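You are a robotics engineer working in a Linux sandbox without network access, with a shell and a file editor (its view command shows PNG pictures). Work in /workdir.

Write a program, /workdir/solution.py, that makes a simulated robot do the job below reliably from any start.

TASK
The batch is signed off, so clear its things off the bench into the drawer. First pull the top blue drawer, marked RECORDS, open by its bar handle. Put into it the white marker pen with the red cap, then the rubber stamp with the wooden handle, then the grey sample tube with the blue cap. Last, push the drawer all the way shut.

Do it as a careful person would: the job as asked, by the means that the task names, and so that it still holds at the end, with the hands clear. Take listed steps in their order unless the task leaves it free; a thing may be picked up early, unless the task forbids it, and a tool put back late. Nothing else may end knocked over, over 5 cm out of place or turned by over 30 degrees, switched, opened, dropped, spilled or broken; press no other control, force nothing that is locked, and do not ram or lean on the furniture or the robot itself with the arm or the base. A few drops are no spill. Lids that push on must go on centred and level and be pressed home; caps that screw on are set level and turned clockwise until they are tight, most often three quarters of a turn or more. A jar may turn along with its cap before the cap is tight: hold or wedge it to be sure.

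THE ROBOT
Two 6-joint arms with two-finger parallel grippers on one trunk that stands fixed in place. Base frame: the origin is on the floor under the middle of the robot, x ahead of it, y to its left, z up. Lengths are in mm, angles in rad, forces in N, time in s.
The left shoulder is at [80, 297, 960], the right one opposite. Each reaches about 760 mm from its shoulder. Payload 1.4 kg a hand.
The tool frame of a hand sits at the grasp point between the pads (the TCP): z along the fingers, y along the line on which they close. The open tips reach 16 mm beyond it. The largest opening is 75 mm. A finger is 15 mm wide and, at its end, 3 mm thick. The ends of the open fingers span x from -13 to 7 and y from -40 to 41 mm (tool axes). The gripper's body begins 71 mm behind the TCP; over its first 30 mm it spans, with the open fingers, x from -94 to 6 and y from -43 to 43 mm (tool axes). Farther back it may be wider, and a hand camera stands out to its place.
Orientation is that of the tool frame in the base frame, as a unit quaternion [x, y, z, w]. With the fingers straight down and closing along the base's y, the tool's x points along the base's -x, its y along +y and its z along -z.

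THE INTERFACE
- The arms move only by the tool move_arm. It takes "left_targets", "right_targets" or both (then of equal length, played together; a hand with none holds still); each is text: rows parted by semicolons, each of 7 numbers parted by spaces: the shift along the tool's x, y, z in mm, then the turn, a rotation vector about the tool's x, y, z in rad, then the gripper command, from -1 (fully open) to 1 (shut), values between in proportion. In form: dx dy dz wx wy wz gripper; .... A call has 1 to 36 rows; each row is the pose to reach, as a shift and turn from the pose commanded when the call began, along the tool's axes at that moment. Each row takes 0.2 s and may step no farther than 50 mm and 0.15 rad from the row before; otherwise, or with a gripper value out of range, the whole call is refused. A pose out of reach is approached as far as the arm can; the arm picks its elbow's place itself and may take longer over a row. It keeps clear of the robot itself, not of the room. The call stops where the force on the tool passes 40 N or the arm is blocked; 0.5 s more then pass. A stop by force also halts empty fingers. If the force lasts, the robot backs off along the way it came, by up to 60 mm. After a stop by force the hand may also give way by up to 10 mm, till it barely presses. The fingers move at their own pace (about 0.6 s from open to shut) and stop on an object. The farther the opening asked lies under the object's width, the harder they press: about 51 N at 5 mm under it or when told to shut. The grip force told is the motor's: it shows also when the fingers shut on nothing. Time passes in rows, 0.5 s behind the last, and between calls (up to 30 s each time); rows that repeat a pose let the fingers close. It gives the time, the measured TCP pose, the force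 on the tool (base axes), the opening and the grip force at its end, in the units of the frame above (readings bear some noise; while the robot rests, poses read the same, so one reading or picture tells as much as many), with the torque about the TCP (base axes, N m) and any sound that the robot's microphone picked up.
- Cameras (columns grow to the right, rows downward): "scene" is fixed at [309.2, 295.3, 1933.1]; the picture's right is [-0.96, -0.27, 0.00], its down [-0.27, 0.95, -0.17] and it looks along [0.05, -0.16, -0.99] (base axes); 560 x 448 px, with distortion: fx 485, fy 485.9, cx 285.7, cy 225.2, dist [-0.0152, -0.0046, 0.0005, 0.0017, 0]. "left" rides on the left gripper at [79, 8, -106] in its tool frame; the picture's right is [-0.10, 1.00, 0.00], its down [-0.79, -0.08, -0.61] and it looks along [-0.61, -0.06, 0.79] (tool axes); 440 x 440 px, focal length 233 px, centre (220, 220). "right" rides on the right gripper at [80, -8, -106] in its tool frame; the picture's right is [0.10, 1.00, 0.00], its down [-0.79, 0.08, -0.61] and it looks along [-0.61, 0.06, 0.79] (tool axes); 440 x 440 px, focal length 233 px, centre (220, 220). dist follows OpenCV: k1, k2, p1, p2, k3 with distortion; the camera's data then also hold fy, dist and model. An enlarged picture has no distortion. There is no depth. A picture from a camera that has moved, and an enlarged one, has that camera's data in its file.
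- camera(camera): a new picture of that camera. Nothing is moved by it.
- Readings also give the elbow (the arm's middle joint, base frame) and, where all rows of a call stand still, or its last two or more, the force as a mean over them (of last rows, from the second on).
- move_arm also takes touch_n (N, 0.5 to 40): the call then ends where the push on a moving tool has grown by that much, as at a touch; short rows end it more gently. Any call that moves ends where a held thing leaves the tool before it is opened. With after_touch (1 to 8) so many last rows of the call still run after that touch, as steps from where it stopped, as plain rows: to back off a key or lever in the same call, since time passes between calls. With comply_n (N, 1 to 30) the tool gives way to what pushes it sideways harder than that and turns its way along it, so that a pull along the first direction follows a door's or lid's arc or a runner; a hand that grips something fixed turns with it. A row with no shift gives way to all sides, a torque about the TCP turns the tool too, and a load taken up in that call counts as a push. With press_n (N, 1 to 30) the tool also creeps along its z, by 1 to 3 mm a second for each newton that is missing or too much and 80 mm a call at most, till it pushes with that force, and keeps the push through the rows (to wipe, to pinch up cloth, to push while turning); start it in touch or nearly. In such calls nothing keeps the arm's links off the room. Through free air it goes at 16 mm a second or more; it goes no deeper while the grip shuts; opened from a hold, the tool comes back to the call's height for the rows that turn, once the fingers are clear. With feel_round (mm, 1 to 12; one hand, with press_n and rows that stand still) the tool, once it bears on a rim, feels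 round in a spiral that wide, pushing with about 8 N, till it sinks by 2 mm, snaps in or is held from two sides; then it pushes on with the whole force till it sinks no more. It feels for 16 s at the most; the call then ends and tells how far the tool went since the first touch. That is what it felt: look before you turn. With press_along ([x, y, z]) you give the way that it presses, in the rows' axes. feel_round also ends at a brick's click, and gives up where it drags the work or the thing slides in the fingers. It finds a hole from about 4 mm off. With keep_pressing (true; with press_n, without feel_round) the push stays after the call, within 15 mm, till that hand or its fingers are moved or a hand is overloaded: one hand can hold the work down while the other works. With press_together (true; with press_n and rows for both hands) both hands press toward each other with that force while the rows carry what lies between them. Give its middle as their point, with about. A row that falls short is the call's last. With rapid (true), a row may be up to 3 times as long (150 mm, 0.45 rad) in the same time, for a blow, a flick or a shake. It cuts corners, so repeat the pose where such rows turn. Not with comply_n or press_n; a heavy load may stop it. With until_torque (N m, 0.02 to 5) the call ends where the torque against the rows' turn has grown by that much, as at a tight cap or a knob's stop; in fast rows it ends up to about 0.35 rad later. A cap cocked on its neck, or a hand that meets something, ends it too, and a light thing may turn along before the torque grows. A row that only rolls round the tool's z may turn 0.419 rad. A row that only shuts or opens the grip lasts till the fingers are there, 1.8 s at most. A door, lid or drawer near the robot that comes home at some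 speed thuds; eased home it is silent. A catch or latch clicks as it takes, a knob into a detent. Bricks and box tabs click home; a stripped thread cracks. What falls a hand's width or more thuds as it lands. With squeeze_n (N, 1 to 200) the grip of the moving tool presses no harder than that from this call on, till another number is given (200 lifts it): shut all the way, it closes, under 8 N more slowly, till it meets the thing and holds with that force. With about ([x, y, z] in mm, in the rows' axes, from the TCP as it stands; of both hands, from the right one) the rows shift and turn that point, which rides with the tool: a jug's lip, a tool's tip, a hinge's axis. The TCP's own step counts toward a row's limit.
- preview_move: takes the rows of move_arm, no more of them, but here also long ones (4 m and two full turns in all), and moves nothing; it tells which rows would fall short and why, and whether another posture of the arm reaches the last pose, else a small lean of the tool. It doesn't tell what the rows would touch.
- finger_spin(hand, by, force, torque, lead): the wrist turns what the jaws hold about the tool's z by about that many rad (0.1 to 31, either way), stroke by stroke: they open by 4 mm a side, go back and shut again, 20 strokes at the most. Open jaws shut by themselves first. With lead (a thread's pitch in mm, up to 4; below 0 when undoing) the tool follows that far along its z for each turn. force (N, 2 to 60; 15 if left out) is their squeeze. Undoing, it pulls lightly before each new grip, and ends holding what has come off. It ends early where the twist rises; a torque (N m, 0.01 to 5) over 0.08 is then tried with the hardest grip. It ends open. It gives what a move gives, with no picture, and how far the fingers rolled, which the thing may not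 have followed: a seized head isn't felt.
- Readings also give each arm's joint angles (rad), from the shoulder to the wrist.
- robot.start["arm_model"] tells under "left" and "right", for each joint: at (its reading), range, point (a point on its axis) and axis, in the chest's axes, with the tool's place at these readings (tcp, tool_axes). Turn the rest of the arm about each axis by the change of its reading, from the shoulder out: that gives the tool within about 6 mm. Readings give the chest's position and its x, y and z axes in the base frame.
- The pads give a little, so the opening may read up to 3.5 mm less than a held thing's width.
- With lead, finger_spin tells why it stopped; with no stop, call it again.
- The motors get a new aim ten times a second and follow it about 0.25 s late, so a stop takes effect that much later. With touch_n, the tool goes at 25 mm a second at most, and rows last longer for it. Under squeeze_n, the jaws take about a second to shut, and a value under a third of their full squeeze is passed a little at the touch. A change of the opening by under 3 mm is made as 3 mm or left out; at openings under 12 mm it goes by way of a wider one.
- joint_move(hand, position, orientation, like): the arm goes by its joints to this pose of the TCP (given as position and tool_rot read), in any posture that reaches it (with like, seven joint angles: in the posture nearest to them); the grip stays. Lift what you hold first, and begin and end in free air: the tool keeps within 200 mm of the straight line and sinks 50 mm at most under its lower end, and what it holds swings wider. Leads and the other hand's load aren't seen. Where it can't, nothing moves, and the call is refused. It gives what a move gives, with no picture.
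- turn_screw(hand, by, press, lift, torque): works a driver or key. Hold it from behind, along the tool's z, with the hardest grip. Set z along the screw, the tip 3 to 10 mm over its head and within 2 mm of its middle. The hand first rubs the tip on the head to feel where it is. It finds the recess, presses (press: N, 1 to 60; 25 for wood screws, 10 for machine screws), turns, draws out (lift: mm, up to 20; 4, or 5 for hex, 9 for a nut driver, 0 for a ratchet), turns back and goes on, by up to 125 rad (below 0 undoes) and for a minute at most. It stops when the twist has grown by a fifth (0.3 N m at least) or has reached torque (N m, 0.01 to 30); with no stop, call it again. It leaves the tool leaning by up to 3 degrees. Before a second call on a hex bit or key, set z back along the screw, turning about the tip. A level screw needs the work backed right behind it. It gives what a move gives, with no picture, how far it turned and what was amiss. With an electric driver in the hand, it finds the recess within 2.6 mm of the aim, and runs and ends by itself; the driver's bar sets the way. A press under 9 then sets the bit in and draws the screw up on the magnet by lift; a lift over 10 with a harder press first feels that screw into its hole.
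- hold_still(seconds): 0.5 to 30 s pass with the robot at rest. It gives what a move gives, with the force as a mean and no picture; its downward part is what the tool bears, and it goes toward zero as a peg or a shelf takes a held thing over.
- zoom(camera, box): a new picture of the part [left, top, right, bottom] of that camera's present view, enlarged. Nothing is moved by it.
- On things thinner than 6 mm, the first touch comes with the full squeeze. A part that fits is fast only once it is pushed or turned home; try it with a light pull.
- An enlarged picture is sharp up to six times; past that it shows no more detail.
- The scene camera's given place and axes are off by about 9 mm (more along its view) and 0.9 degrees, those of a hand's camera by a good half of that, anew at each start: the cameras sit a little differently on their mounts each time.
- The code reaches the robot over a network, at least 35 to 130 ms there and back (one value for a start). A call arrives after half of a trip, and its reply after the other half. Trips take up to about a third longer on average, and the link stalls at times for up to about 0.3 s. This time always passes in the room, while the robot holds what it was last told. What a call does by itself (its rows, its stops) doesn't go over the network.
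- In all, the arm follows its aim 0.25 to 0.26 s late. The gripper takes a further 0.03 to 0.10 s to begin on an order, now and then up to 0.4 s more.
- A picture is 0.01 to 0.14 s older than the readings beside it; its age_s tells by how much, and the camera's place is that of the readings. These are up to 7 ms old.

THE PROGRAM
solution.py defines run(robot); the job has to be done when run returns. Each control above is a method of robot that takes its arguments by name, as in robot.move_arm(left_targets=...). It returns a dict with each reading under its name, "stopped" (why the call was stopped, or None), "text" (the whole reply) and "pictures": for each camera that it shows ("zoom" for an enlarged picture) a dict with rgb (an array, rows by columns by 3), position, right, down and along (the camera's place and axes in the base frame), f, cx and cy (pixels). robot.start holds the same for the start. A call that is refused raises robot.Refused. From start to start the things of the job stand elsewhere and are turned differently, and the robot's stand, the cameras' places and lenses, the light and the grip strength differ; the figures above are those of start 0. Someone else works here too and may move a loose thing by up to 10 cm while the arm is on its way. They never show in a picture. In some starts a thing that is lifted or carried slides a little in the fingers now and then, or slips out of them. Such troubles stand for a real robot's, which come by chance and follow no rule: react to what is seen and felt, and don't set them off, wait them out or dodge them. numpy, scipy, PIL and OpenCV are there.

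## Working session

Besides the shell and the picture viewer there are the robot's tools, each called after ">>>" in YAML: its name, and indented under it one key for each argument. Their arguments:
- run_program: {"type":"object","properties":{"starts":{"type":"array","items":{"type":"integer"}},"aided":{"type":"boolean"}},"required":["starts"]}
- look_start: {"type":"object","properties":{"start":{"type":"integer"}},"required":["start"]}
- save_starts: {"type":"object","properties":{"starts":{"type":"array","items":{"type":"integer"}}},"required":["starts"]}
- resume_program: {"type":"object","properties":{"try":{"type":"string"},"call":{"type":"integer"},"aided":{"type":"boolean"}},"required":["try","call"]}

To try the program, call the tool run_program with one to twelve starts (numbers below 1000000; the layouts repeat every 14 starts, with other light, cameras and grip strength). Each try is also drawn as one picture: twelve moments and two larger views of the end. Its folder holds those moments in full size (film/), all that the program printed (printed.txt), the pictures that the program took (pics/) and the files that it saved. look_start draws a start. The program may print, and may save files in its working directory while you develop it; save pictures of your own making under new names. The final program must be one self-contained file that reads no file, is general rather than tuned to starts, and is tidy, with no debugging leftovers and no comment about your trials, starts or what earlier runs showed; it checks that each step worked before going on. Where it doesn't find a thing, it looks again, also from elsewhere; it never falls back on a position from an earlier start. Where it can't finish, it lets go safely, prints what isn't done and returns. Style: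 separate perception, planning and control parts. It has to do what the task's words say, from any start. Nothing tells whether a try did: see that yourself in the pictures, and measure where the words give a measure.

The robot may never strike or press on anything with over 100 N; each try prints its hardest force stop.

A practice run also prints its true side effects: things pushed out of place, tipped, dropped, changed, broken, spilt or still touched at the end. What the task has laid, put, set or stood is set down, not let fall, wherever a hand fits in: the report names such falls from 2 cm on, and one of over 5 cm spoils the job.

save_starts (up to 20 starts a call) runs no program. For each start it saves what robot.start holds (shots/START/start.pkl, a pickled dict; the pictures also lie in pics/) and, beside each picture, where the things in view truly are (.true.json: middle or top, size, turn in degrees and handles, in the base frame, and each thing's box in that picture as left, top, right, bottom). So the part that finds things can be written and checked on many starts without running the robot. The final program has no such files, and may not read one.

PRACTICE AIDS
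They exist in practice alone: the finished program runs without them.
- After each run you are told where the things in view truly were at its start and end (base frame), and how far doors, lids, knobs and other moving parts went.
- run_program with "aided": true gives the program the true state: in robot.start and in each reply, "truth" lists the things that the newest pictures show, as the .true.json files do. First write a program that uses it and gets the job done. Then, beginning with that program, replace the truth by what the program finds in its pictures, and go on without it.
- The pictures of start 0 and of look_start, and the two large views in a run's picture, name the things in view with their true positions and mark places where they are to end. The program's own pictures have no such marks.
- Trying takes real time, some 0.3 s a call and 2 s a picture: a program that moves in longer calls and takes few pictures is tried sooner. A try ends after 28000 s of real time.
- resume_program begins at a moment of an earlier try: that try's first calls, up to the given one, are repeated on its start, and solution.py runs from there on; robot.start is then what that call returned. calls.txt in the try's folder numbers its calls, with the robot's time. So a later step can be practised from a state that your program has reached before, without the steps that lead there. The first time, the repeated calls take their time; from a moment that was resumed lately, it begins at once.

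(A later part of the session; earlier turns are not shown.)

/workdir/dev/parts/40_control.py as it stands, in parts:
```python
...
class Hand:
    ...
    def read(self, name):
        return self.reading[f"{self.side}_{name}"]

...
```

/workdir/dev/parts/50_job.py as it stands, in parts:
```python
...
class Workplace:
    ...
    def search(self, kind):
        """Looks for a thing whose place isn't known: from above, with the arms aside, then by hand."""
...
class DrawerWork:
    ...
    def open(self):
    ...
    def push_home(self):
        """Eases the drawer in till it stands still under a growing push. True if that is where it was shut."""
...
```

>>> run_program:
  starts: [63,64,68,69,76,79,80,81]

```text
start 63: the program ran to its end; ended at 248 s after 138 calls; force stops 0; side effects: none; picture: runs/022_start63/film.png
truly, at the start (base frame, mm): top right drawer middle [620.0, 330.0, 702.0], slid to 0.0 (shut 0.0, open 400.0); marker pen middle [226.0, 644.0, 859.0], turned 70.0 degrees; rubber stamp middle [470.0, 499.0, 889.0], turned -52.0 degrees; short tool tube middle [269.0, 555.0, 897.0], turned -107.0 degrees; tube cap middle [269.0, 555.0, 940.0], turned -107.0 degrees; pulse key middle [474.0, 651.0, 909.0], slid to -0.0 (shut 0.0, open 4.0); start key middle [652.0, 234.0, 1050.0], slid to -0.0 (shut 0.0, open 4.0); main switch middle [657.0, 226.0, 950.0], turned to 90.0 degrees (shut 0.0, open 90.0); bath key middle [691.0, 472.0, 919.0], slid to -0.0 (shut 0.0, open 4.0); stop key middle [698.0, 188.0, 1050.0], slid to -0.0 (shut 0.0, open 4.0)
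truly, at the end (base frame, mm): top right drawer middle [620.0, 330.0, 702.0], slid to -0.0 (shut 0.0, open 400.0); marker pen middle [589.0, 374.0, 686.0], turned -46.0 degrees; rubber stamp middle [711.0, 251.0, 716.0], turned -135.0 degrees; short tool tube middle [585.0, 265.0, 724.0], turned -94.0 degrees
truly, parts that move: top right drawer slides from 0 (shut) to 400 (open) mm: 0 at the start, 0 to 321.7 on the way, -0 at the end; pulse key slides from 0 (shut) to 4 (open) mm: -0 at the start, -0 to -0 on the way, -0 at the end; start key slides from 0 (shut) to 4 (open) mm: -0 at the start, -0 to -0 on the way, -0 at the end; main switch turns from 0 (shut) to 90 (open) degrees: 90 at the start, 90 to 90 on the way, 90 at the end; bath key slides from 0 (shut) to 4 (open) mm: -0 at the start, -0 to -0 on the way, -0 at the end; stop key slides from 0 (shut) to 4 (open) mm: -0 at the start, -0 to -0 on the way, -0 at the end; time dial turns from 0 (shut) to 120 (open) degrees: 0 at the start, 0 to 0 on the way, 0 at the end; reference key slides from 0 (shut) to 4 (open) mm: -0 at the start, -0 to -0 on the way, -0 at the end
The marker pen, the rubber stamp and the sample tube are in the drawer, and it is shut.

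start 64: the program ran to its end; ended at 251 s after 132 calls; force stops 0; side effects: none; picture: runs/022_start64/film.png
truly, at the start (base frame, mm): top right drawer middle [690.0, 330.0, 702.0], slid to 0.0 (shut 0.0, open 400.0); marker pen middle [289.0, 582.0, 859.0], turned 98.0 degrees; rubber stamp middle [346.0, 451.0, 889.0], turned 135.0 degrees; short tool tube middle [443.0, 441.0, 897.0], turned -92.0 degrees; tube cap middle [443.0, 441.0, 940.0], turned -92.0 degrees; pulse key middle [545.0, 651.0, 909.0], slid to -0.0 (shut 0.0, open 4.0)
truly, at the end (base frame, mm): top right drawer middle [690.0, 330.0, 702.0], slid to 0.0 (shut 0.0, open 400.0); rubber stamp middle [659.0, 308.0, 716.0], turned 29.0 degrees; short tool tube middle [758.0, 263.0, 724.0], turned -140.0 degrees
truly, parts that move: top right drawer slides from 0 (shut) to 400 (open) mm: 0 at the start, 0 to 335 on the way, 0 at the end; pulse key slides from 0 (shut) to 4 (open) mm: -0 at the start, -0 to -0 on the way, -0 at the end; main switch turns from 0 (shut) to 90 (open) degrees: 90 at the start, 90 to 90 on the way, 90 at the end; time dial turns from 0 (shut) to 120 (open) degrees: 0 at the start, 0 to 0 on the way, 0 at the end; second right drawer slides from 0 (shut) to 400 (open) mm: 0 at the start, 0 to 0 on the way, 0 at the end; clamp switch turns from 0 (shut) to 60 (open) degrees: 0 at the start, 0 to 0 on the way, 0 at the end; stop key slides from 0 (shut) to 4 (open) mm: -0 at the start, -0 to -0 on the way, -0 at the end; reference key slides from 0 (shut) to 4 (open) mm: -0 at the start, -0 to -0 on the way, -0 at the end
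The marker pen, the rubber stamp and the sample tube are in the drawer, and it is shut.

start 68: the program ran to its end; ended at 253 s after 137 calls; force stops 0; side effects: none; picture: runs/022_start68/film.png
truly, at the start (base frame, mm): top right drawer middle [832.0, 400.0, 702.0], slid to 0.0 (shut 0.0, open 400.0); marker pen middle [359.0, 759.0, 859.0], turned -140.0 degrees; rubber stamp middle [494.0, 513.0, 889.0], turned 47.0 degrees; short tool tube middle [438.0, 629.0, 897.0], turned 113.0 degrees; tube cap middle [438.0, 629.0, 940.0], turned 113.0 degrees
truly, at the end (base frame, mm): top right drawer middle [832.0, 400.0, 702.0], slid to -0.0 (shut 0.0, open 400.0); marker pen middle [831.0, 445.0, 686.0], turned 118.0 degrees; rubber stamp middle [774.0, 385.0, 716.0], turned -62.0 degrees; short tool tube middle [741.0, 543.0, 724.0], turned 35.0 degrees
truly, parts that move: top right drawer slides from 0 (shut) to 400 (open) mm: 0 at the start, 0 to 336.4 on the way, -0 at the end; main switch turns from 0 (shut) to 90 (open) degrees: 90 at the start, 90 to 90 on the way, 90 at the end; time dial turns from 0 (shut) to 120 (open) degrees: 0 at the start, 0 to 0 on the way, 0 at the end; start key slides from 0 (shut) to 4 (open) mm: -0 at the start, -0 to -0 on the way, -0 at the end; second right drawer slides from 0 (shut) to 400 (open) mm: 0 at the start, 0 to 0 on the way, 0 at the end; stop key slides from 0 (shut) to 4 (open) mm: -0 at the start, -0 to -0 on the way, -0 at the end; clamp switch turns from 0 (shut) to 60 (open) degrees: 0 at the start, 0 to 0 on the way, 0 at the end; third right drawer slides from 0 (shut) to 400 (open) mm: 0 at the start, 0 to 0 on the way, 0 at the end
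The marker pen, the rubber stamp and the sample tube are in the drawer, and it is shut.

start 69: the program ran to its end; ended at 250 s after 136 calls; force stops 1, the hardest at 40 N; side effects: none; picture: runs/022_start69/film.png
truly, at the start (base frame, mm): top right drawer middle [620.0, 400.0, 702.0], slid to 0.0 (shut 0.0, open 400.0); marker pen middle [205.0, 769.0, 859.0], turned 158.0 degrees; rubber stamp middle [378.0, 390.0, 889.0], turned 91.0 degrees; short tool tube middle [353.0, 555.0, 897.0], turned 9.0 degrees; tube cap middle [353.0, 555.0, 940.0], turned 9.0 degrees; start key middle [652.0, 305.0, 1050.0], slid to -0.0 (shut 0.0, open 4.0); main switch middle [657.0, 296.0, 950.0], turned to 90.0 degrees (shut 0.0, open 90.0); stop key middle [698.0, 259.0, 1050.0], slid to -0.0 (shut 0.0, open 4.0); pulse key middle [474.0, 722.0, 909.0], slid to -0.0 (shut 0.0, open 4.0)
truly, at the end (base frame, mm): top right drawer middle [620.0, 400.0, 702.0], slid to 0.0 (shut 0.0, open 400.0); marker pen middle [653.0, 409.0, 686.0], turned 119.0 degrees; short tool tube middle [606.0, 356.0, 724.0], turned -84.0 degrees
truly, parts that move: top right drawer slides from 0 (shut) to 400 (open) mm: 0 at the start, 0 to 336.7 on the way, 0 at the end; start key slides from 0 (shut) to 4 (open) mm: -0 at the start, -0 to -0 on the way, -0 at the end; main switch turns from 0 (shut) to 90 (open) degrees: 90 at the start, 90 to 90 on the way, 90 at the end; stop key slides from 0 (shut) to 4 (open) mm: -0 at the start, -0 to -0 on the way, -0 at the end; pulse key slides from 0 (shut) to 4 (open) mm: -0 at the start, -0 to -0 on the way, -0 at the end; park key slides from 0 (shut) to 4 (open) mm: -0 at the start, -0 to -0 on the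 way, -0 at the end; clamp switch turns from 0 (shut) to 60 (open) degrees: 0 at the start, 0 to 0 on the way, 0 at the end; second right drawer slides from 0 (shut) to 400 (open) mm: 0 at the start, 0 to 0 on the way, 0 at the end
The marker pen, the rubber stamp and the sample tube are in the drawer, and it is shut.

start 76: the program ran to its end; ended at 237 s after 134 calls; force stops 0; side effects: none; picture: runs/022_start76/film.png
truly, at the start (base frame, mm): top right drawer middle [655.0, 721.0, 702.0], slid to 0.0 (shut 0.0, open 400.0); marker pen middle [213.0, 598.0, 859.0], turned -163.0 degrees; rubber stamp middle [409.0, 664.0, 889.0], turned 26.0 degrees; short tool tube middle [313.0, 649.0, 897.0], turned 155.0 degrees; tube cap middle [313.0, 649.0, 940.0], turned 155.0 degrees; tool pallet middle [-10.0, 900.0, 870.0], turned 0.0 degrees
truly, at the end (base frame, mm): top right drawer middle [655.0, 721.0, 702.0], slid to -0.0 (shut 0.0, open 400.0); marker pen middle [592.0, 671.0, 687.0], turned 146.0 degrees; rubber stamp middle [687.0, 736.0, 716.0], turned -3.0 degrees; short tool tube middle [482.0, 638.0, 724.0], turned -171.0 degrees
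truly, parts that move: top right drawer slides from 0 (shut) to 400 (open) mm: 0 at the start, 0 to 331.5 on the way, -0 at the end; start key slides from 0 (shut) to 4 (open) mm: -0 at the start, -0 to -0 on the way, -0 at the end; main switch turns from 0 (shut) to 90 (open) degrees: 90 at the start, 90 to 90 on the way, 90 at the end; stop key slides from 0 (shut) to 4 (open) mm: -0 at the start, -0 to -0 on the way, -0 at the end; time dial turns from 0 (shut) to 120 (open) degrees: 0 at the start, 0 to 0 on the way, 0 at the end; second right drawer slides from 0 (shut) to 400 (open) mm: 0 at the start, 0 to 0 on the way, 0 at the end; third right drawer slides from 0 (shut) to 400 (open) mm: 0 at the start, 0 to 0 on the way, 0 at the end; right cupboard door turns from 0 (shut) to 100 (open) degrees: 0 at the start, 0 to 0 on the way, 0 at the end
The marker pen, the rubber stamp and the sample tube are in the drawer, and it is shut.

start 79: the program ran to its end; ended at 245 s after 140 calls; force stops 0; side effects: none; picture: runs/022_start79/film.png
truly, at the start (base frame, mm): top right drawer middle [771.0, -5.0, 702.0], slid to 0.0 (shut 0.0, open 400.0); marker pen middle [626.0, 497.0, 859.0], turned -106.0 degrees; rubber stamp middle [754.0, 189.0, 889.0], turned 177.0 degrees; short tool tube middle [646.0, 373.0, 897.0], turned 157.0 degrees; clamp switch middle [723.0, -285.0, 950.0], turned to 0.0 degrees (shut 0.0, open 60.0); time dial middle [723.0, -195.0, 950.0], turned to 0.0 degrees (shut 0.0, open 120.0); park key middle [726.0, -290.0, 1050.0], slid to -0.0 (shut 0.0, open 4.0); tube cap middle [646.0, 373.0, 940.0], turned 157.0 degrees; reference key middle [726.0, -225.0, 1050.0], slid to -0.0 (shut 0.0, open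 4.0); main switch middle [724.0, -105.0, 950.0], turned to 90.0 degrees (shut 0.0, open 90.0); emergency stop middle [703.0, -330.0, 1130.0], slid to -0.0 (shut 0.0, open 8.0); stop key middle [726.0, -160.0, 1050.0], slid to -0.0 (shut 0.0, open 4.0); start key middle [726.0, -95.0, 1050.0], slid to -0.0 (shut 0.0, open 4.0)
truly, at the end (base frame, mm): top right drawer middle [771.0, -5.0, 702.0], slid to -0.0 (shut 0.0, open 400.0); rubber stamp middle [810.0, -158.0, 716.0], turned 128.0 degrees; short tool tube middle [717.0, -156.0, 724.0], turned 45.0 degrees; emergency stop middle [703.0, -330.0, 1130.0], slid to -0.0 (shut 0.0, open 8.0); clamp switch middle [723.0, -285.0, 950.0], turned to 0.0 degrees (shut 0.0, open 60.0); park key middle [726.0, -290.0, 1050.0], slid to -0.0 (shut 0.0, open 4.0); reference key middle [726.0, -225.0, 1050.0], slid to -0.0 (shut 0.0, open 4.0); time dial middle [723.0, -195.0, 950.0], turned to 0.0 degrees (shut 0.0, open 120.0)
truly, parts that move: top right drawer slides from 0 (shut) to 400 (open) mm: 0 at the start, 0 to 280.1 on the way, -0 at the end; clamp switch turns from 0 (shut) to 60 (open) degrees: 0 at the start, 0 to 0 on the way, 0 at the end; time dial turns from 0 (shut) to 120 (open) degrees: 0 at the start, 0 to 0 on the way, 0 at the end; park key slides from 0 (shut) to 4 (open) mm: -0 at the start, -0 to -0 on the way, -0 at the end; reference key slides from 0 (shut) to 4 (open) mm: -0 at the start, -0 to -0 on the way, -0 at the end; main switch turns from 0 (shut) to 90 (open) degrees: 90 at the start, 90 to 90 on the way, 90 at the end; emergency stop slides from 0 (shut) to 8 (open) mm: -0 at the start, -0 to -0 on the way, -0 at the end; stop key slides from 0 (shut) to 4 (open) mm: -0 at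 the start, -0 to -0 on the way, -0 at the end
The marker pen, the rubber stamp and the sample tube are in the drawer, and it is shut.

start 80: the program ran to its end; ended at 270 s after 168 calls; force stops 0; side effects: none; picture: runs/022_start80/film.png
truly, at the start (base frame, mm): top right drawer middle [832.0, 471.0, 702.0], slid to 0.0 (shut 0.0, open 400.0); marker pen middle [431.0, 806.0, 859.0], turned 173.0 degrees; rubber stamp middle [489.0, 596.0, 889.0], turned 124.0 degrees; short tool tube middle [376.0, 730.0, 897.0], turned -150.0 degrees; tube cap middle [376.0, 730.0, 940.0], turned -150.0 degrees
truly, at the end (base frame, mm): top right drawer middle [832.0, 471.0, 702.0], slid to -0.0 (shut 0.0, open 400.0); marker pen middle [887.0, 458.0, 686.0], turned 119.0 degrees; rubber stamp middle [753.0, 476.0, 716.0], turned 45.0 degrees; short tool tube middle [824.0, 408.0, 724.0], turned 143.0 degrees
truly, parts that move: top right drawer slides from 0 (shut) to 400 (open) mm: 0 at the start, 0 to 337.4 on the way, -0 at the end; main switch turns from 0 (shut) to 90 (open) degrees: 90 at the start, 90 to 90 on the way, 90 at the end; time dial turns from 0 (shut) to 120 (open) degrees: 0 at the start, 0 to 0 on the way, 0 at the end; start key slides from 0 (shut) to 4 (open) mm: -0 at the start, -0 to -0 on the way, -0 at the end; stop key slides from 0 (shut) to 4 (open) mm: -0 at the start, -0 to -0 on the way, -0 at the end; second right drawer slides from 0 (shut) to 400 (open) mm: 0 at the start, 0 to 0 on the way, 0 at the end; clamp switch turns from 0 (shut) to 60 (open) degrees: 0 at the start, 0 to 0 on the way, 0 at the end; reference key slides from 0 (shut) to 4 (open) mm: -0 at the start, -0 to -0 on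 the way, -0 at the end
The marker pen, the rubber stamp and the sample tube are in the drawer, and it is shut.

start 81: the program ran to its end; ended at 234 s after 129 calls; force stops 0; side effects: none; picture: runs/022_start81/film.png
truly, at the start (base frame, mm): top right drawer middle [832.0, 471.0, 702.0], slid to 0.0 (shut 0.0, open 400.0); marker pen middle [416.0, 834.0, 859.0], turned -52.0 degrees; rubber stamp middle [655.0, 621.0, 889.0], turned 17.0 degrees; short tool tube middle [602.0, 542.0, 897.0], turned -67.0 degrees; tube cap middle [602.0, 542.0, 940.0], turned -67.0 degrees
truly, at the end (base frame, mm): top right drawer middle [832.0, 471.0, 702.0], slid to 0.0 (shut 0.0, open 400.0); marker pen middle [942.0, 427.0, 687.0], turned 161.0 degrees; rubber stamp middle [844.0, 412.0, 716.0], turned -67.0 degrees; short tool tube middle [823.0, 534.0, 724.0], turned -85.0 degrees
truly, parts that move: top right drawer slides from 0 (shut) to 400 (open) mm: 0 at the start, 0 to 339.1 on the way, 0 at the end; start key slides from 0 (shut) to 4 (open) mm: -0 at the start, -0 to -0 on the way, -0 at the end; main switch turns from 0 (shut) to 90 (open) degrees: 90 at the start, 90 to 90 on the way, 90 at the end; stop key slides from 0 (shut) to 4 (open) mm: -0 at the start, -0 to -0 on the way, -0 at the end; time dial turns from 0 (shut) to 120 (open) degrees: 0 at the start, 0 to 0 on the way, 0 at the end; second right drawer slides from 0 (shut) to 400 (open) mm: 0 at the start, 0 to 0 on the way, 0 at the end; clamp switch turns from 0 (shut) to 60 (open) degrees: 0 at the start, 0 to 0 on the way, 0 at the end; reference key slides from 0 (shut) to 4 (open) mm: -0 at the start, -0 to -0 on the way, -0 at the end
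The marker pen, the rubber stamp and the sample tube are in the drawer, and it is shut.
```

```bash
cd /workdir; python3 dev/brief.py 022; ls runs | tail -12; wc -l dev/parts/*.py solution.py
```

```text
63 L7 fe-18 | M s8.5 t10 d-4 g16.0 L-4 seen | S s8.3 t28 g29.8 L-1 seen | T s8.6 t14 g31.4 L-2 seen | home True -5.9 <thud> 
64 L8 fe2 <new> | M s8.6 t0 d-2 g16.0 L-4 seen | S s8.6 t7 g29.4 L-2 seen | T s8.6 t14 g30.7 L-4 seen | home True -1.3 <thud> 
68 L12 fe-10 | M s7.8 t21 d+7 g15.9 L-0 seen | S s8.3 t28 g29.4 L-8 seen | T s8.5 t21 g30.6 L-8 seen | home True -4.1 <thud> 
69 L13 fe0 | M s8.0 t12 d+6 g15.7 L-1 seen | S s8.6 t7 g30.2 L+3 seen | T s8.6 t14 g30.4 L-5 seen | home True -8.7 <the force on the tool passed> 
76 L6 <no sight_bar> fe-18 | M s8.2 t20 d+6 g15.8 L+3 seen | S s8.1 t35 g30.4 L+1 seen | T s8.6 t14 g30.7 L-8 seen | home True -4.9 
79 L9 fe34 | M s5.6 t36 d+6 g16.0 L+6 seen <new> | S s3.8 t56 g31.2 L+8 seen | T s7.8 t42 g30.4 L+1 <relax False [ 3.4 -0.4  2.2]> seen | home True -11.5 <thud> 
80 L10 fe-10 <no sight> | T s8.3 t28 g31.0 BENCH L-2 <new> | M s0.6 t37 d+6 g19.1 L+2 seen | S s8.3 t28 g30.0 L-4 seen | T s8.3 t28 g31.4 L+2 seen | home True -2.7 <thud> 
81 L11 fe-16 | M s-2.5 t37 d+11 g16.8 L+4 seen | S s3.4 t56 g31.3 L+0 seen | T s7.8 t42 g31.3 L+3 seen | home True -1.2 
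021_start62
021_start65
021_start66
021_start67
022_start63
022_start64
022_start68
022_start69
022_start76
022_start79
022_start80
022_start81
   378 dev/parts/10_models.py
   526 dev/parts/20_perception.py
   444 dev/parts/30_planning.py
   155 dev/parts/40_control.py
   423 dev/parts/50_job.py
  2035 solution.py
  3961 total
```

```bash
cd /workdir; cat dev/parts/50_job.py
```

```text
# ======================================================================================
# The job: getting about and looking, working the drawer, stowing the things
# ======================================================================================

BAR_SQUEEZE, THING_SQUEEZE = 40, 25


class Failure(Exception):
    pass


class Workplace:
    """The two hands and the scene camera, with what they have found out about the room."""

    def __init__(self, robot):
        self.robot = robot
        self.world = World()
        self.hands = [Hand(robot, "left"), Hand(robot, "right")]
        self.eye = np.array(robot.start["pictures"]["scene"]["position"])
        self.parked = set()
        self.no_parking = {hand: NO_BALLS for hand in self.hands}

    def other(self, hand):
        return self.hands[hand is self.hands[0]]

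    def nearest_first(self, point):
        return sorted(self.hands, key=lambda hand: norm(hand.arm.foot - point))

    def space(self, hand, target=None):
        return free_space(self.world, hand.arm, self.other(hand).balls(), target)

    def high_space(self, hand):
        """The obstacles, with the whole layer in which things stand on the bench as one more."""
        space = self.space(hand)
        return replace(space, boxes=space.boxes + (OVER_THE_THINGS,))

    def go(self, hand, posture):
        """Takes the empty hand to a posture, well over the things on the bench if that can be done."""
        if joint_room(posture) <= 0:
            return False
        self.parked.discard(hand)
        for _ in range(2):
            high, route = replace(self.high_space(hand), gap=hand.gap), None
            if high.clearance(np.array([hand.goal, posture])).min() > 0:
                route = plan_route(high, hand.goal, posture, margins=(TRAVEL_MARGIN,))
            if route is None:
                route = plan_route(replace(self.space(hand), gap=hand.gap), hand.goal, posture)
            if route is not None and hand.follow(route, BRISK if travel(hand.goal, posture) > 250 else STEADY):
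                return True
        return False

    def park(self, *hands):
        """Folds arms away from the bench and the drawer, and out of the scene camera's way."""
        for hand in hands:
            if hand not in self.parked:
                posture = plan_parking(self.high_space(hand), self.eye, self.world.work_spots(),
                                       self.no_parking[hand], hand.posture)
                if self.go(hand, posture):
                    self.parked.add(hand)

    def let_go(self):
        """Frees both hands: what is held is first lowered till it rests."""
        for hand in self.hands:
            if hand.shut_tight:
                if hand.gap > 3:
                    hand.touch_down(300)
                hand.relax()
                hand.back_off(BAR_GAP + 10, BACK_OFF)

    def scene_picture(self):
        return Picture.from_reply(self.robot.camera(camera="scene")["pictures"]["scene"])

    def zoom_on(self, picture, pixel, half=56):
        left, top = np.clip(pixel - half, 0, np.array(picture.rgb.shape[1::-1]) - 2 * half).astype(int).tolist()
        reply = self.robot.zoom(camera="scene", box=[left, top, left + 2 * half, top + 2 * half])
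        return Picture.from_reply(reply["pictures"]["zoom"])

    def survey(self):
        for _ in range(3):
            self.world.bench = find_bench(self.scene_picture())
            if self.world.bench is not None:
                self.look_from_above(KINDS)
                return
        raise Failure("the bench's edge cannot be made out")

    def look_from_above(self, kinds):
        """Looks for things with the scene camera, enlarging each likely patch."""
        picture = self.scene_picture()
        for kind in kinds:
            for pixel in ThingFinder(picture, self.world, kind).likely_pixels()[:3]:
                fit = ThingFinder(self.zoom_on(picture, pixel), self.world, kind).find()
                if fit:
                    self.world.put(kind, fit.pose)
                    break

    def look(self, hand, target):
        """Takes in all things that the hand camera shows. True if the target is among them."""
        picture, fit = hand.picture(), None
        for kind in [k for k in KINDS[::-1] if k is not target and not self.world.in_drawer(k)] + [target]:
            fit = ThingFinder(picture, self.world, kind).find()
            if fit:
                hand.camera.learn(fit)
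                self.world.put(kind, fit.pose, fit.anchored)
        return fit is not None

    def look_over(self, hand, points, target, tries):
        """Goes where the hand camera has the points in view and looks for the target."""
        near = hand.posture
        for _ in range(tries):
            views = plan_views(self.high_space(hand), points, (200, 380), (0.45, 1.65), near)
            if any(self.go(hand, view) for view in views):
                hand.open_to(WIDEST_GAP)
                if self.look(hand, target):
                    return True
            near = near + RANDOM.normal(0, 0.5, 6)
        return False

    def sight(self, hand, kind):
        """Goes to look at a thing where it should be. True if it is seen."""
        return self.look_over(hand, apply(self.world.things[kind], kind.balls[:, :3]), kind, tries=2)

    def search(self, kind):
        """Looks for a thing whose place isn't known: from above, with the arms aside, then by hand."""
        self.park(*self.hands)
        self.look_from_above([kind])
        for spot in self.world.search_spots():
            if kind not in self.world.things:
                hand = self.nearest_first(spot)[0]
                self.park(self.other(hand))
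                self.look_over(hand, spot[None], kind, tries=1)
        if kind not in self.world.things:
            raise Failure(f"the {kind.name} is nowhere to be seen")


class DrawerWork:
    """Finds the top drawer, pulls it open by its bar and pushes it shut again."""

    def __init__(self, workplace):
        self.workplace, self.world = workplace, workplace.world
        self.hand = self.pull = None
        self.arm_errors = None    # those with which the bar was first gripped
        self.shut_reading = None  # the opening that the hand read on the shut drawer

    def open(self):
        self.workplace.survey()
        self.find()
        self.choose_pull(self.workplace.hands)
        self.workplace.park(self.workplace.other(self.hand))
        self.first_grip()
        self.arm_errors, self.shut_reading = self.hand.arm.errors, self.opening_at(self.hand.tool)
        far = self.pull.openings[-1]
        for attempt in range(3):
            if attempt:
                self.grip_again()
            if self.slide(far, STEADY):
                self.slide(2 * far - self.world.opening, SLOW)  # makes up for the arm's give
            self.leave_bar()
            if self.world.opening > far - 45:
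                break
        self.hand.open_to(WIDEST_GAP)
        if self.world.opening < LEAST_OPENING - 20:
            raise Failure("the drawer does not come out")
        self.workplace.park(self.hand)
        self.align()

    def shut(self):
        self.workplace.park(self.workplace.other(self.hand), self.hand)
        for _ in range(3):
            self.grip_again()
            home = self.slide(30, 2 * SLOW) and self.push_home()
            self.leave_bar()
            if home:
                self.world.opening = 0.0
                self.hand.open_to(WIDEST_GAP)
                self.workplace.park(self.hand)
                return
        raise Failure("the drawer does not go all the way in")

    def find(self):
        """Looks along the front of the bench for the bars, first to the right of the things."""
        workplace, world = self.workplace, self.world
        beside = [world.local(place(pose))[Y] - 400 for pose in world.things.values()]
        for along in np.mean(beside or [0]) + np.array([0, -170, 170, 0, -340, 340, -510, 510, -680, 680]):
            frame = world.bench @ shift(y=along)
            for hand in workplace.nearest_first(place(frame)):
                views = plan_bar_views(workplace.space(hand), frame, hand.posture)
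                if any(workplace.go(hand, view) for view in views):
                    fit = BarFinder(hand.picture(), frame, 300).find()
                    if fit:
                        hand.camera.learn(fit)
                        world.bench, world.drawer_found = fit.pose, True
                        return
                    break
        raise Failure("the drawer's bar cannot be found")

    def align(self):
        """The hand cameras have placed the drawer, and the scene camera the things: this brings them into line."""
        along = find_drawer_offset(self.workplace.scene_picture(), self.world)
        change = np.r_[np.zeros(6), along * self.world.bench[:3, Y]]
        self.world.bench = self.world.bench @ shift(y=along)
        self.arm_errors = self.arm_errors + change
        for hand in self.workplace.hands:
            if hand.camera.posture is not None:
                hand.arm.errors = hand.arm.errors + change

    def choose_pull(self, hands):
        pulls = {hand: plan_pull(free_space(self.world, hand.arm, NO_BALLS)) for hand in hands}
        if not any(pulls.values()):
            raise Failure("no arm can draw the drawer out")
        self.hand = max(filter(pulls.get, hands), key=lambda hand: pulls[hand].score)
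        self.pull = pulls[self.hand]
        self.workplace.no_parking[self.workplace.other(self.hand)] = self.pull.swept_balls(self.world.bench)

    def tool_at(self, opening):
        return self.world.bench @ self.pull.tool_at(opening)

    def opening_at(self, tool):
        return -self.world.local(place(tool @ inv(BAR_IN_HAND)))[X]

    def sight_bar(self):
        fit = BarFinder(self.hand.picture(), self.world.bench, 30).find()
        if fit:
            self.hand.camera.learn(fit)
        return fit is not None

    def come_to_bar(self, opening, distances):
        """Goes in line with the bar, at the first of the distances that has room."""
        space = replace(self.workplace.space(self.hand), gap=self.hand.gap)
        postures, _, clear = space.rate((self.tool_at(opening) @ shift(z=-np.array(distances)))[:, None])
        return any(self.workplace.go(self.hand, posture) for posture in postures[clear > 0, 0])

    def grip_bar(self, opening):
        """Grips the bar from just in front of it; if that fails, the hand ends there again."""
        hand, tool = self.hand, self.tool_at(opening)
        hand.open_to(BAR_GAP)
        hand.glide(tool @ shift(z=-BAR_BACK_OFF / 2))
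        hand.settle()
        if opening == 0:
            self.sight_bar()
        hand.glide(tool)
        hand.settle()
        hand.shut(BAR_SQUEEZE)
        if hand.holds(BAR_THICKNESS):
            return True
        self.leave_bar()
        return False

    def leave_bar(self):
        self.hand.relax()
        self.hand.back_off(BAR_GAP, BAR_BACK_OFF)

    def first_grip(self):
        """Closes in on the shut drawer's bar, sighting it on the way, and grips it."""
        for attempt in range(5):
            self.hand.open_to(WIDEST_GAP)
            if not (self.come_to_bar(0, [150, 125, 100, 75]) and self.sight_bar()):
                self.find()
                self.workplace.park(self.workplace.other(self.hand))
                continue
            self.choose_pull([self.hand])
            if self.come_to_bar(0, [70, BAR_BACK_OFF]) and (self.sight_bar() or attempt > 0) and self.grip_bar(0):
                return
        raise Failure("the drawer's bar cannot be gripped")

    def grip_again(self):
        """Grips the bar of the drawer that stands open, trying farther in if it isn't where it was left."""
        self.hand.arm.errors = self.arm_errors
        for opening in np.maximum(self.world.opening - np.array([0, 15, -15, 30, 45, 60]), 0):
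            if self.come_to_bar(opening, [BAR_BACK_OFF, BAR_BACK_OFF - 10]) and self.grip_bar(opening):
                return
        raise Failure("the drawer's bar cannot be gripped")

    def slide(self, to, pace):
        """Moves the gripped bar to an opening in short stages. False if the bar is lost or the arm is stopped."""
        hand = self.hand
        start = self.opening_at(hand.arm.tool(hand.goal))
        openings = np.linspace(start, to, int(abs(to - start) / 15) + 2)[1:]
        for stage in np.array_split(openings, int(abs(to - start) / 90) + 1):
            postures = hand.arm.solve(np.array([self.tool_at(opening) for opening in stage]))
            moved = joint_room(postures).min() > 0 and hand.follow(postures, pace, pause=False)
            if not hand.holds(BAR_THICKNESS):
                return False
            self.world.opening = max(self.opening_at(hand.tool), 0.0)
            if not moved:
                return False
        return True

    def push_home(self):
        """Eases the drawer in till it stands still under a growing push. True if that is where it was shut."""
        hand, left = self.hand, [np.inf] * 3
        for aim in self.shut_reading + np.arange(12, -HOME_PUSH - 10, -3):
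            pushed = hand.glide(self.tool_at(aim), CREEPING)
            left.append(self.opening_at(hand.tool) - self.shut_reading)
            stalled = left[-4] - left[-1] < 2.5 or (left[-2] - left[-1] < 1.2 and hand.force > 25)
            if not pushed or (stalled and left[-1] < 5):
                break
        return hand.holds(BAR_THICKNESS) and left[-1] < 5


class Stowing:
    """Brings the things from the bench into the open drawer."""

    def __init__(self, workplace):
        self.workplace, self.world = workplace, workplace.world

    def stow(self, kind):
        for _ in range(14):
            self.workplace.look_from_above([k for k in KINDS if not self.world.in_drawer(k)])
            if kind not in self.world.things:
                self.workplace.search(kind)
            self.move_once(kind)
            if self.world.in_drawer(kind):
                return
        raise Failure(f"the {kind.name} cannot be brought into the drawer")

    def move_once(self, kind):
        """One go at moving a thing, or at making way for it."""
        workplace, world = self.workplace, self.world
        hands = workplace.nearest_first(place(world.things[kind]))
        hand = next((hand for hand in hands if within_reach(world, hand.arm, kind)), hands[0])
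        workplace.park(workplace.other(hand))
        if not workplace.sight(hand, kind):
            world.forget(kind)
        elif not world.in_drawer(kind):
            planned, plan_landing = plan_move(world, hand.arm, workplace.other(hand).balls(), kind)
            grasp = planned and self.line_up(hand, planned)
            if grasp:
                self.transfer(hand, grasp, plan_landing)
            elif planned:
                world.vain_tools.append(planned.tool)
                if norm(place(hand.tool) - place(planned.tool)) < BACK_OFF * 1.5:
                    hand.back_off(hand.gap, BACK_OFF / 2)

    def line_up(self, hand, grasp):
        """Brings the open fingers just short of a grasp, looking twice. Gives the grasp as it then is, or None."""
        workplace, kind = self.workplace, grasp.kind
        if not (workplace.go(hand, hand.arm.solve(grasp.tool @ shift(z=-BACK_OFF))) and workplace.look(hand, kind)):
            return None
        grasp = adjusted_grasp(workplace.space(hand, kind), self.world, grasp)
        if grasp is None:
            return None
        hand.open_to(grasp.gap)
        if not hand.glide(grasp.tool @ shift(z=-BACK_OFF / 2)):
            return None
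        hand.settle()
        workplace.look(hand, kind)
        return adjusted_grasp(workplace.space(hand, kind), self.world, grasp)

    def transfer(self, hand, grasp, plan_landing):
        """Takes a thing, sets it down and sees where it has come to be."""
        world, kind = self.world, grasp.kind
        taken = self.take(hand, grasp)
        placed = taken and self.set_down(hand, grasp, plan_landing)
        if not taken:
            world.vain_tools.append(grasp.tool)
        if not placed:
            world.put(kind, world.beneath(kind, hand.tool @ grasp.held))
        hand.back_off(grasp.loose_gap if taken else grasp.gap, BACK_OFF)
        seen = (placed and self.workplace.look(hand, kind)) or self.workplace.sight(hand, kind)
        felt_in_drawer = placed and world.in_drawer(kind)
        if not (seen or felt_in_drawer):
            world.forget(kind)

    def take(self, hand, grasp):
        """Closes the fingers on the thing and lifts it. True if it is in the hand.
        Fingers that stop short may stand on the thing; at a second go they get more benefit of the doubt."""
        off_allowed = 20 if grasp.kind in self.world.handled else 13
        self.world.handled.add(grasp.kind)
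        if stands(grasp.pose):
            there = hand.glide(grasp.tool)
            hand.settle(4)
        else:
            there = hand.glide(shift(z=12) @ grasp.tool) and hand.touch_down(35)
        if there and norm(place(hand.tool) - place(grasp.tool)) < off_allowed:
            hand.shut(THING_SQUEEZE)
        hand.relax()
        if hand.holds(grasp.width) and not hand.glide(lifted(grasp.tool)):
            hand.glide(shift(z=LIFT / 2) @ grasp.tool)
        return hand.holds(grasp.width)

    def set_down(self, hand, grasp, plan_landing):
        """Carries the held thing to a landing and lowers it till it rests. True if it is there.
        If it stops too high, another place is tried; if it does so again, it has slid down in the fingers."""
        kind, world, height_allowed = grasp.kind, self.world, 14
        for planner in (plan_landing, plan_landing, plan_landing, plan_landing_on_bench):
            space = self.workplace.space(hand, kind)
            landing = planner(space, world, grasp)
            if landing is None:
                continue
            above, tool, _ = leaving_poses(landing.pose @ inv(grasp.held))
            route = plan_route(space.holding(grasp, hand.gap), hand.goal, hand.arm.solve(above),
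                               carrying_leeway(world, grasp))
            rests = (route is not None and hand.follow(route, STEADY) and hand.glide(shift(z=20) @ tool)
                     and hand.touch_down(50))
            hand.relax()
            off = place(hand.tool) - place(tool)
            if not hand.holds(grasp.width):
                return False
            if rests and off[Z] < height_allowed:
                world.put(kind, shift(*off[:2]) @ landing.pose)
                return True
            world.vain_tools.append(tool)
            if rests:
                height_allowed = off[Z] + 8
                hand.glide(above)
        raise Failure(f"there is no way to set the {kind.name} down")


def run(robot):
    workplace = Workplace(robot)
    drawer, stowing = DrawerWork(workplace), Stowing(workplace)
    steps = [("open the drawer", drawer.open)]
    steps += [(f"put the {kind.name} into the drawer", partial(stowing.stow, kind)) for kind in KINDS]
    steps += [("shut the drawer", drawer.shut)]
    for index, (_, step) in enumerate(steps):
        try:
            step()
        except Exception as reason:  # whatever has gone wrong, the hands must be freed
            with suppress(robot.Refused):
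                workplace.let_go()
            print(f"Stopped: {reason}. Not done: " + "; ".join(name for name, _ in steps[index:]) + ".")
            return
    print("The marker pen, the rubber stamp and the sample tube are in the drawer, and it is shut.")
```

```bash
cd /workdir; cat dev/parts/40_control.py; tail -40 runs/022_start69/log.txt | cut -c1-220
```

```text
# ======================================================================================
# Control: one arm with its gripper and camera
# ======================================================================================

PLAY = np.array([4, 12, 12, 10, 6, 3]) / 1000  # how far each joint trails its command
BRISK, STEADY, SLOW, CREEPING = 36.0, 20.0, 7.0, 1.0  # mm a row
ROW_TURN, CALL_TURN, CALL_ROWS = 0.115, 1.4, 36
LIGHT_PUSH = 3.0
NO_ERRORS = np.zeros(9)


class Hand:
    """Drives one arm by postures. The command leads each joint by its play, so that the joint arrives."""

    def __init__(self, robot, side):
        self.robot, self.side = robot, side
        self.reading = robot.start
        self.arm = ArmModel(side, np.eye(4))
        first = Picture.from_reply(robot.start["pictures"][side])
        self.arm.mount = inv(self.tool) @ first.pose
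        self.camera = HandCamera(self.arm)
        self.camera.fingertips.add(first)
        self.goal = self.command = self.posture
        self.grip = -1.0

    def read(self, name):
        return self.reading[f"{self.side}_{name}"]

    @property
    def posture(self):
        return np.array(self.read("joint angles"))[[0, 1, 3, 4, 5, 6]]

    @property
    def tool(self):
        return self.arm.tool(self.posture)

    @property
    def gap(self):
        return self.read("finger_gap")

    @property
    def shut_tight(self):
        return self.grip == 1.0

    @property
    def force(self):
        return norm(self.read("ft_force"))

    @property
    def lag(self):
        return place(self.tool) - place(self.arm.tool(self.goal))

    def balls(self):
        """The arm with the room that the robot keeps between the two arms."""
        *body, tool = self.arm.body_balls(self.posture)
        return np.concatenate(body + [moved_balls(tool, finger_balls(self.gap))]) + (0, 0, 0, 20)

    def picture(self):
        return self.camera.picture(self.robot.camera(camera=self.side)["pictures"][self.side], self.posture, self.gap)

    def steps(self, start, end, pace):
        """Postures from start (left out) to end that are no more than one row apart."""
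        tools = self.arm.tool(np.linspace(start, end, 13), NO_ERRORS)
        moves = inv(tools[:-1]) @ tools[1:]
        rows = max(norm(place(moves), axis=1).max() / pace, norm(rotation_vector(moves), axis=1).max() / ROW_TURN)
        return list(np.linspace(start, end, int(12 * rows) + 2)[1:])

    def send(self, commands, **options):
        """Plays commanded postures. False if the robot stopped short; the command is then where the arm is."""
        commands = [step for a, b in zip([self.command] + commands, commands) for step in self.steps(a, b, 48)]
        while commands:
            tools = self.arm.tool(np.array([self.command] + commands[:CALL_ROWS]), NO_ERRORS)
            moves = inv(tools[0]) @ tools[1:]
            rows = np.c_[place(moves), rotation_vector(moves), np.full(len(moves), self.grip)]
            rows = rows[np.maximum.accumulate(norm(rows[:, 3:6], axis=1)) < CALL_TURN]
            text = ";".join(" ".join(f"{value:.5f}" for value in row) for row in rows)
            self.reading = self.robot.move_arm(**{self.side + "_targets": text}, **options)
            if self.reading["stopped"]:
                self.goal = self.command = self.posture
                return False
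            if any("out of reach" in key for key in self.reading):
                self.relax()
                return False
            self.command, commands = commands[len(rows) - 1], commands[len(rows):]
        return True

    def follow(self, postures, pace, pause=True):
        """Moves through postures, with a pause at each so that no corner is cut."""
        lead, commands = self.command - self.goal, []
        for posture in postures:
            for step in self.steps(self.goal, posture, pace):
                lead = np.clip(lead + 4 * (step - self.goal), -PLAY, PLAY)
                commands.append(step + lead)
                self.goal = step
            commands += commands[-1:] * pause
        return self.send(commands)

    def glide(self, tool, pace=SLOW):
        """Moves the tool along a straight line. False if that is out of reach or the arm was stopped."""
        start = self.arm.tool(self.goal)
        turning = rotation_vector(tool @ inv(start))
        line = [nudged(start, part * (place(tool) - place(start)), part * turning) for part in np.linspace(0, 1, 4)[1:]]
        postures = self.arm.solve(np.array(line))
        return joint_room(postures).min() > 0 and self.follow(postures, pace, pause=False)

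    def back_off(self, gap, distance):
        """Opens the fingers and draws them back along their length, as far as the arm reaches."""
        self.open_to(gap)
        tools = self.arm.tool(self.goal) @ shift(z=-np.linspace(distance, 0, 6))
        self.glide(tools[np.argmax(joint_room(self.arm.solve(tools)) > 0.01)])

    def settle(self, within=3):
        """Works off what friction has left between the goal and the readings."""
        for _ in range(4):
            error = self.goal - self.posture
            if norm(self.lag) < within and abs(error).max() < 0.025:
                break
            way = np.sign(error) * (abs(error) * LEVERS > 0.7)
            lead = np.clip(way * (self.command - self.posture), 0.8 * PLAY, 3 * PLAY + 0.01)
            if not self.send([np.where(way, self.goal + way * lead, self.command)]):
                break

    def relax(self):
        """Takes the command back to where the arm is, so that it presses no more."""
        self.goal = self.command = self.posture
        with suppress(self.robot.Refused):
            self.reading = self.robot.joint_move(hand=self.side, position=self.read("position"),
                                                 orientation=self.read("tool_rot"), like=self.read("joint angles"))

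    def touch_down(self, depth):
        """Sinks till something bears the hand, by about `depth` at most. True if it touched.
        A light push stays on, so the arm must relax before it moves on."""
        heights = [self.tool[Z, 3]]
        while heights[0] - heights[-1] < depth:
            if not self.send([self.command] * 10, press_n=LIGHT_PUSH, press_along=(-self.tool[Z, :3]).tolist()):
                break
            heights.append(self.tool[Z, 3])
            if heights[-2] - heights[-1] < 5:
                return True
        return False

    def open_to(self, gap):
        grip = max(1 - 2 * gap / WIDEST_GAP, -1.0)
        if grip != self.grip:
            self.grip = grip
            self.send([self.command] * 2)

    def shut(self, force):
        self.grip = 1.0
        self.send([self.command] * 3, squeeze_n=force)

    def holds(self, width):
        return self.shut_tight and 0.6 * width < self.gap < width + 7


   glide([337. 567. 938.])->True lag[ 0.   0.5 -1.1] gap75.1 F2 t165 [0.0s]
   settle(4)->None lag[ 0.   0.5 -1.1] gap75.1 F2 t165 [0.0s]
   shut(25)->None lag[-1.4 -0.2 -4.7] gap30.4 F2 t168 [0.0s]
   glide([334. 566. 973.])->True lag[ 0.8  1.3 -0. ] gap30.4 F3 t170 [0.0s]
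  set_down(left,G(sample tube s8.6 gap75 tilt14),plan_landing_in_drawer)->True  [0.7s]
   glide([365. 140. 785.])->True lag[-3.8  0.9 -1.9] gap30.4 F4 t182 [0.0s]
   touch_down(50)->True at [362. 140. 760.] lag[ -2.6   0.2 -25. ] gap30.4 F7 t187 [0.0s]
  glide([360. 150. 804.])->True lag[ 0.5 -0.8  0.9] gap54.5 F4 t191 [0.0s]
  look(left,sample tube)->True  [0.1s]
   #26 sample tube [364. 136. 726.] h-105 c1 e0.2 jump[-0.8 -1.9  3. ]
shut()->None  [0.5s]
 park(left,right)->None  [0.1s]
  go(left,arr)->True [ 150.   46. 1102.] lag[-2.5 -0.7  1.7] gap54.5 F1 t195 [0.0s]
 grip_again()->None  [0.2s]
  come_to_bar(338.5,[55.0, 45.0])->True  [0.1s]
   go(right,arr)->True [284. -58. 779.] lag[-1.3  0.7 -0.6] gap74.8 F2 t202 [0.1s]
  grip_bar(338.5)->True  [0.0s]
   glide([283. -40. 759.])->True lag[2.4 2.5 0.8] gap46.4 F3 t205 [0.0s]
   settle()->None lag[ 0.7 -0.1 -0.2] gap46.4 F3 t206 [0.0s]
   glide([280. -22. 739.])->True lag[1.  3.1 0. ] gap46.4 F3 t208 [0.0s]
   settle()->None lag[-0.2  0.1 -0.4] gap46.4 F3 t208 [0.0s]
   shut(40)->None lag[3.2 3.2 3. ] gap11.9 F1 t211 [0.0s]
 slide(30,14.0)->True opening 30.2 lag[-0.1 -0.1  0.3] gap11.9 F17 t222 [0.0s]
 push_home()->True opening -8.7 lag[0. 0. 0.] gap11.9 F3 t238 [0.1s]
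  glide([512. 208. 741.],1.0)->True lag[-1.6 -0.7 -0.5] gap11.9 F11 t226 [0.0s]
  glide([515. 210. 741.],1.0)->True lag[-1.  -0.7 -0.1] gap11.9 F15 t228 [0.0s]
  glide([517. 212. 742.],1.0)->True lag[-0.6 -0.7  0.3] gap11.9 F8 t229 [0.0s]
  glide([519. 214. 742.],1.0)->True lag[-1.2 -0.6  0.4] gap11.9 F11 t230 [0.0s]
  glide([521. 216. 742.],1.0)->True lag[-0.1 -0.4  0.5] gap11.9 F17 t231 [0.0s]
  glide([523. 218. 742.],1.0)->True lag[ 0.1 -0.2  0.4] gap11.9 F12 t233 [0.0s]
  glide([525. 220. 742.],1.0)->True lag[ 1.2 -2.4 -0.2] gap11.9 F10 t234 [0.0s]
  glide([527. 222. 742.],1.0)->True lag[ 0.5 -2.6 -0.6] gap11.9 F16 t235 [0.0s]
  glide([529. 224. 742.],1.0)->True lag[-2.  -3.9 -0.2] gap11.9 F23 t236 [0.0s]
  glide([531. 227. 742.],1.0)->False lag[0. 0. 0.] gap11.9 F3 t238 [0.0s]
   STOP stopped in row 3 (right hand): the force on the tool passed its limit at 40 N (the readings are from after the stop); the commanded pose is now the measured one [] [1.1, 2.6, -1.2] [527.7 220.3 743.3] q [0.97, 1.
 glide([488. 186. 761.])->True lag[-1.9 -2.5 -6.5] gap45.8 F7 t242 [0.0s]
 park(right)->None  [0.1s]
  go(right,arr)->True [ 313. -207. 1000.] lag[-0.9  0.4  0.3] gap74.8 F2 t250 [0.0s]
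left errors [-1.8 -1.1  1.4  0.5 -1.1  6.8] [-2.  13.3 -1.5] mount [ 2.2  0.6 -6.3]
right errors [-0.4 -0.1  0.4  3.3  0.1 -1. ] [11.8 10.8  2.7] mount [-3.4  1.8 -1.6]
```

```bash
cd /workdir; python3 - <<'E'
import re,glob,numpy as np
for d in sorted(glob.glob('runs/02[012]_*')+glob.glob('runs/019_*')):
    try: L=open(d+'/log.txt').read().split('\n')
    except: continue
    idx=[i for i,l in enumerate(L) if 'push_home()' in l]
    if not idx: continue
    i=idx[-1]
    out=[];prev=None
    for l in L[i+1:]:
        m=re.search(r'^\s\sglide\(\[(.*?)\],1.0\)->(\w+) lag\[(.*?)\] gap\S+ F(\d+)',l)
        if not m:
            if 'STOP' in l: continue
            if l.startswith('  '): continue
            break
        p=np.array(m[1].replace(',',' ').split(),float)+np.array(m[3].split(),float)
        out.append(f"{'' if prev is None else '%.1f'%np.linalg.norm((p-prev)[:2])}/{m[4]}")
        prev=p
    print(d[5:],L[i].split('opening')[1].split()[0],' '.join(out))
E
grep -n "HOME_PUSH" dev/parts/*; cat runs/022_start69/*.txt | grep -i -n "drawer\|hardest" | head
```

```text
022_start63 -5.9 /11 3.7/11 2.6/11 3.2/11 4.4/13 2.1/10 3.6/9 1.3/17 0.2/24 0.8/28
022_start64 -1.3 /13 2.8/14 3.3/12 2.5/13 3.2/19 2.5/11 0.9/21 0.9/24 1.1/36
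022_start68 -4.1 /13 2.7/11 4.0/14 2.8/12 2.3/12 3.2/8 2.0/11 4.4/20 4.3/13 1.1/14 0.5/16 0.4/20
022_start69 -8.7 /11 4.1/15 3.1/8 2.5/11 3.8/17 3.1/12 3.1/10 2.2/16 0.9/23 8.0/3
022_start76 -4.9 /10 2.3/9 3.2/14 3.3/10 3.4/11 4.0/11 0.9/10 4.2/11 4.7/11 2.7/9 2.5/13 0.4/16 0.5/17
022_start79 -11.5 /9 4.0/9 4.1/10 1.1/14 4.5/9 1.6/11 4.5/9 2.2/8 3.3/9 3.2/9 1.1/20 0.7/18 0.9/20
022_start80 -2.7 /13 2.8/14 3.6/11 2.9/12 2.8/12 4.4/17 1.0/13 3.8/13 1.3/17 0.6/17 1.6/16
022_start81 -1.2 /12 4.0/13 2.8/11 1.8/12 3.3/10 2.2/9 3.0/11 4.4/5 1.6/12 0.5/15 0.6/18
dev/parts/30_planning.py:10:HOME_PUSH = 25.0  # how far the command may have to lie beyond the shut drawer
dev/parts/30_planning.py:245:    free &= joint_room(space.arm.solve(space.bench @ shift(HOME_PUSH) @ grips)) > JOINT_MARGIN / 2
dev/parts/50_job.py:291:        for aim in self.shut_reading + np.arange(12, -HOME_PUSH - 10, -3):
185:  choose_move(marker pen)->(G(marker pen s8.0 gap62 tilt12),plan_landing_in_drawer)
199:  set_down(left,G(marker pen s8.0 gap62 tilt12),plan_landing_in_drawer)->True  [1.4s]
217:  choose_move(rubber stamp)->(G(rubber stamp s8.6 gap75 tilt7),plan_landing_in_drawer)
231:  set_down(left,G(rubber stamp s8.6 gap75 tilt7),plan_landing_in_drawer)->True  [0.4s]
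247:  choose_move(sample tube)->(G(sample tube s8.6 gap75 tilt14),plan_landing_in_drawer)
261:  set_down(left,G(sample tube s8.6 gap75 tilt14),plan_landing_in_drawer)->True  [0.7s]
297:The marker pen, the rubber stamp and the sample tube are in the drawer, and it is shut.
```

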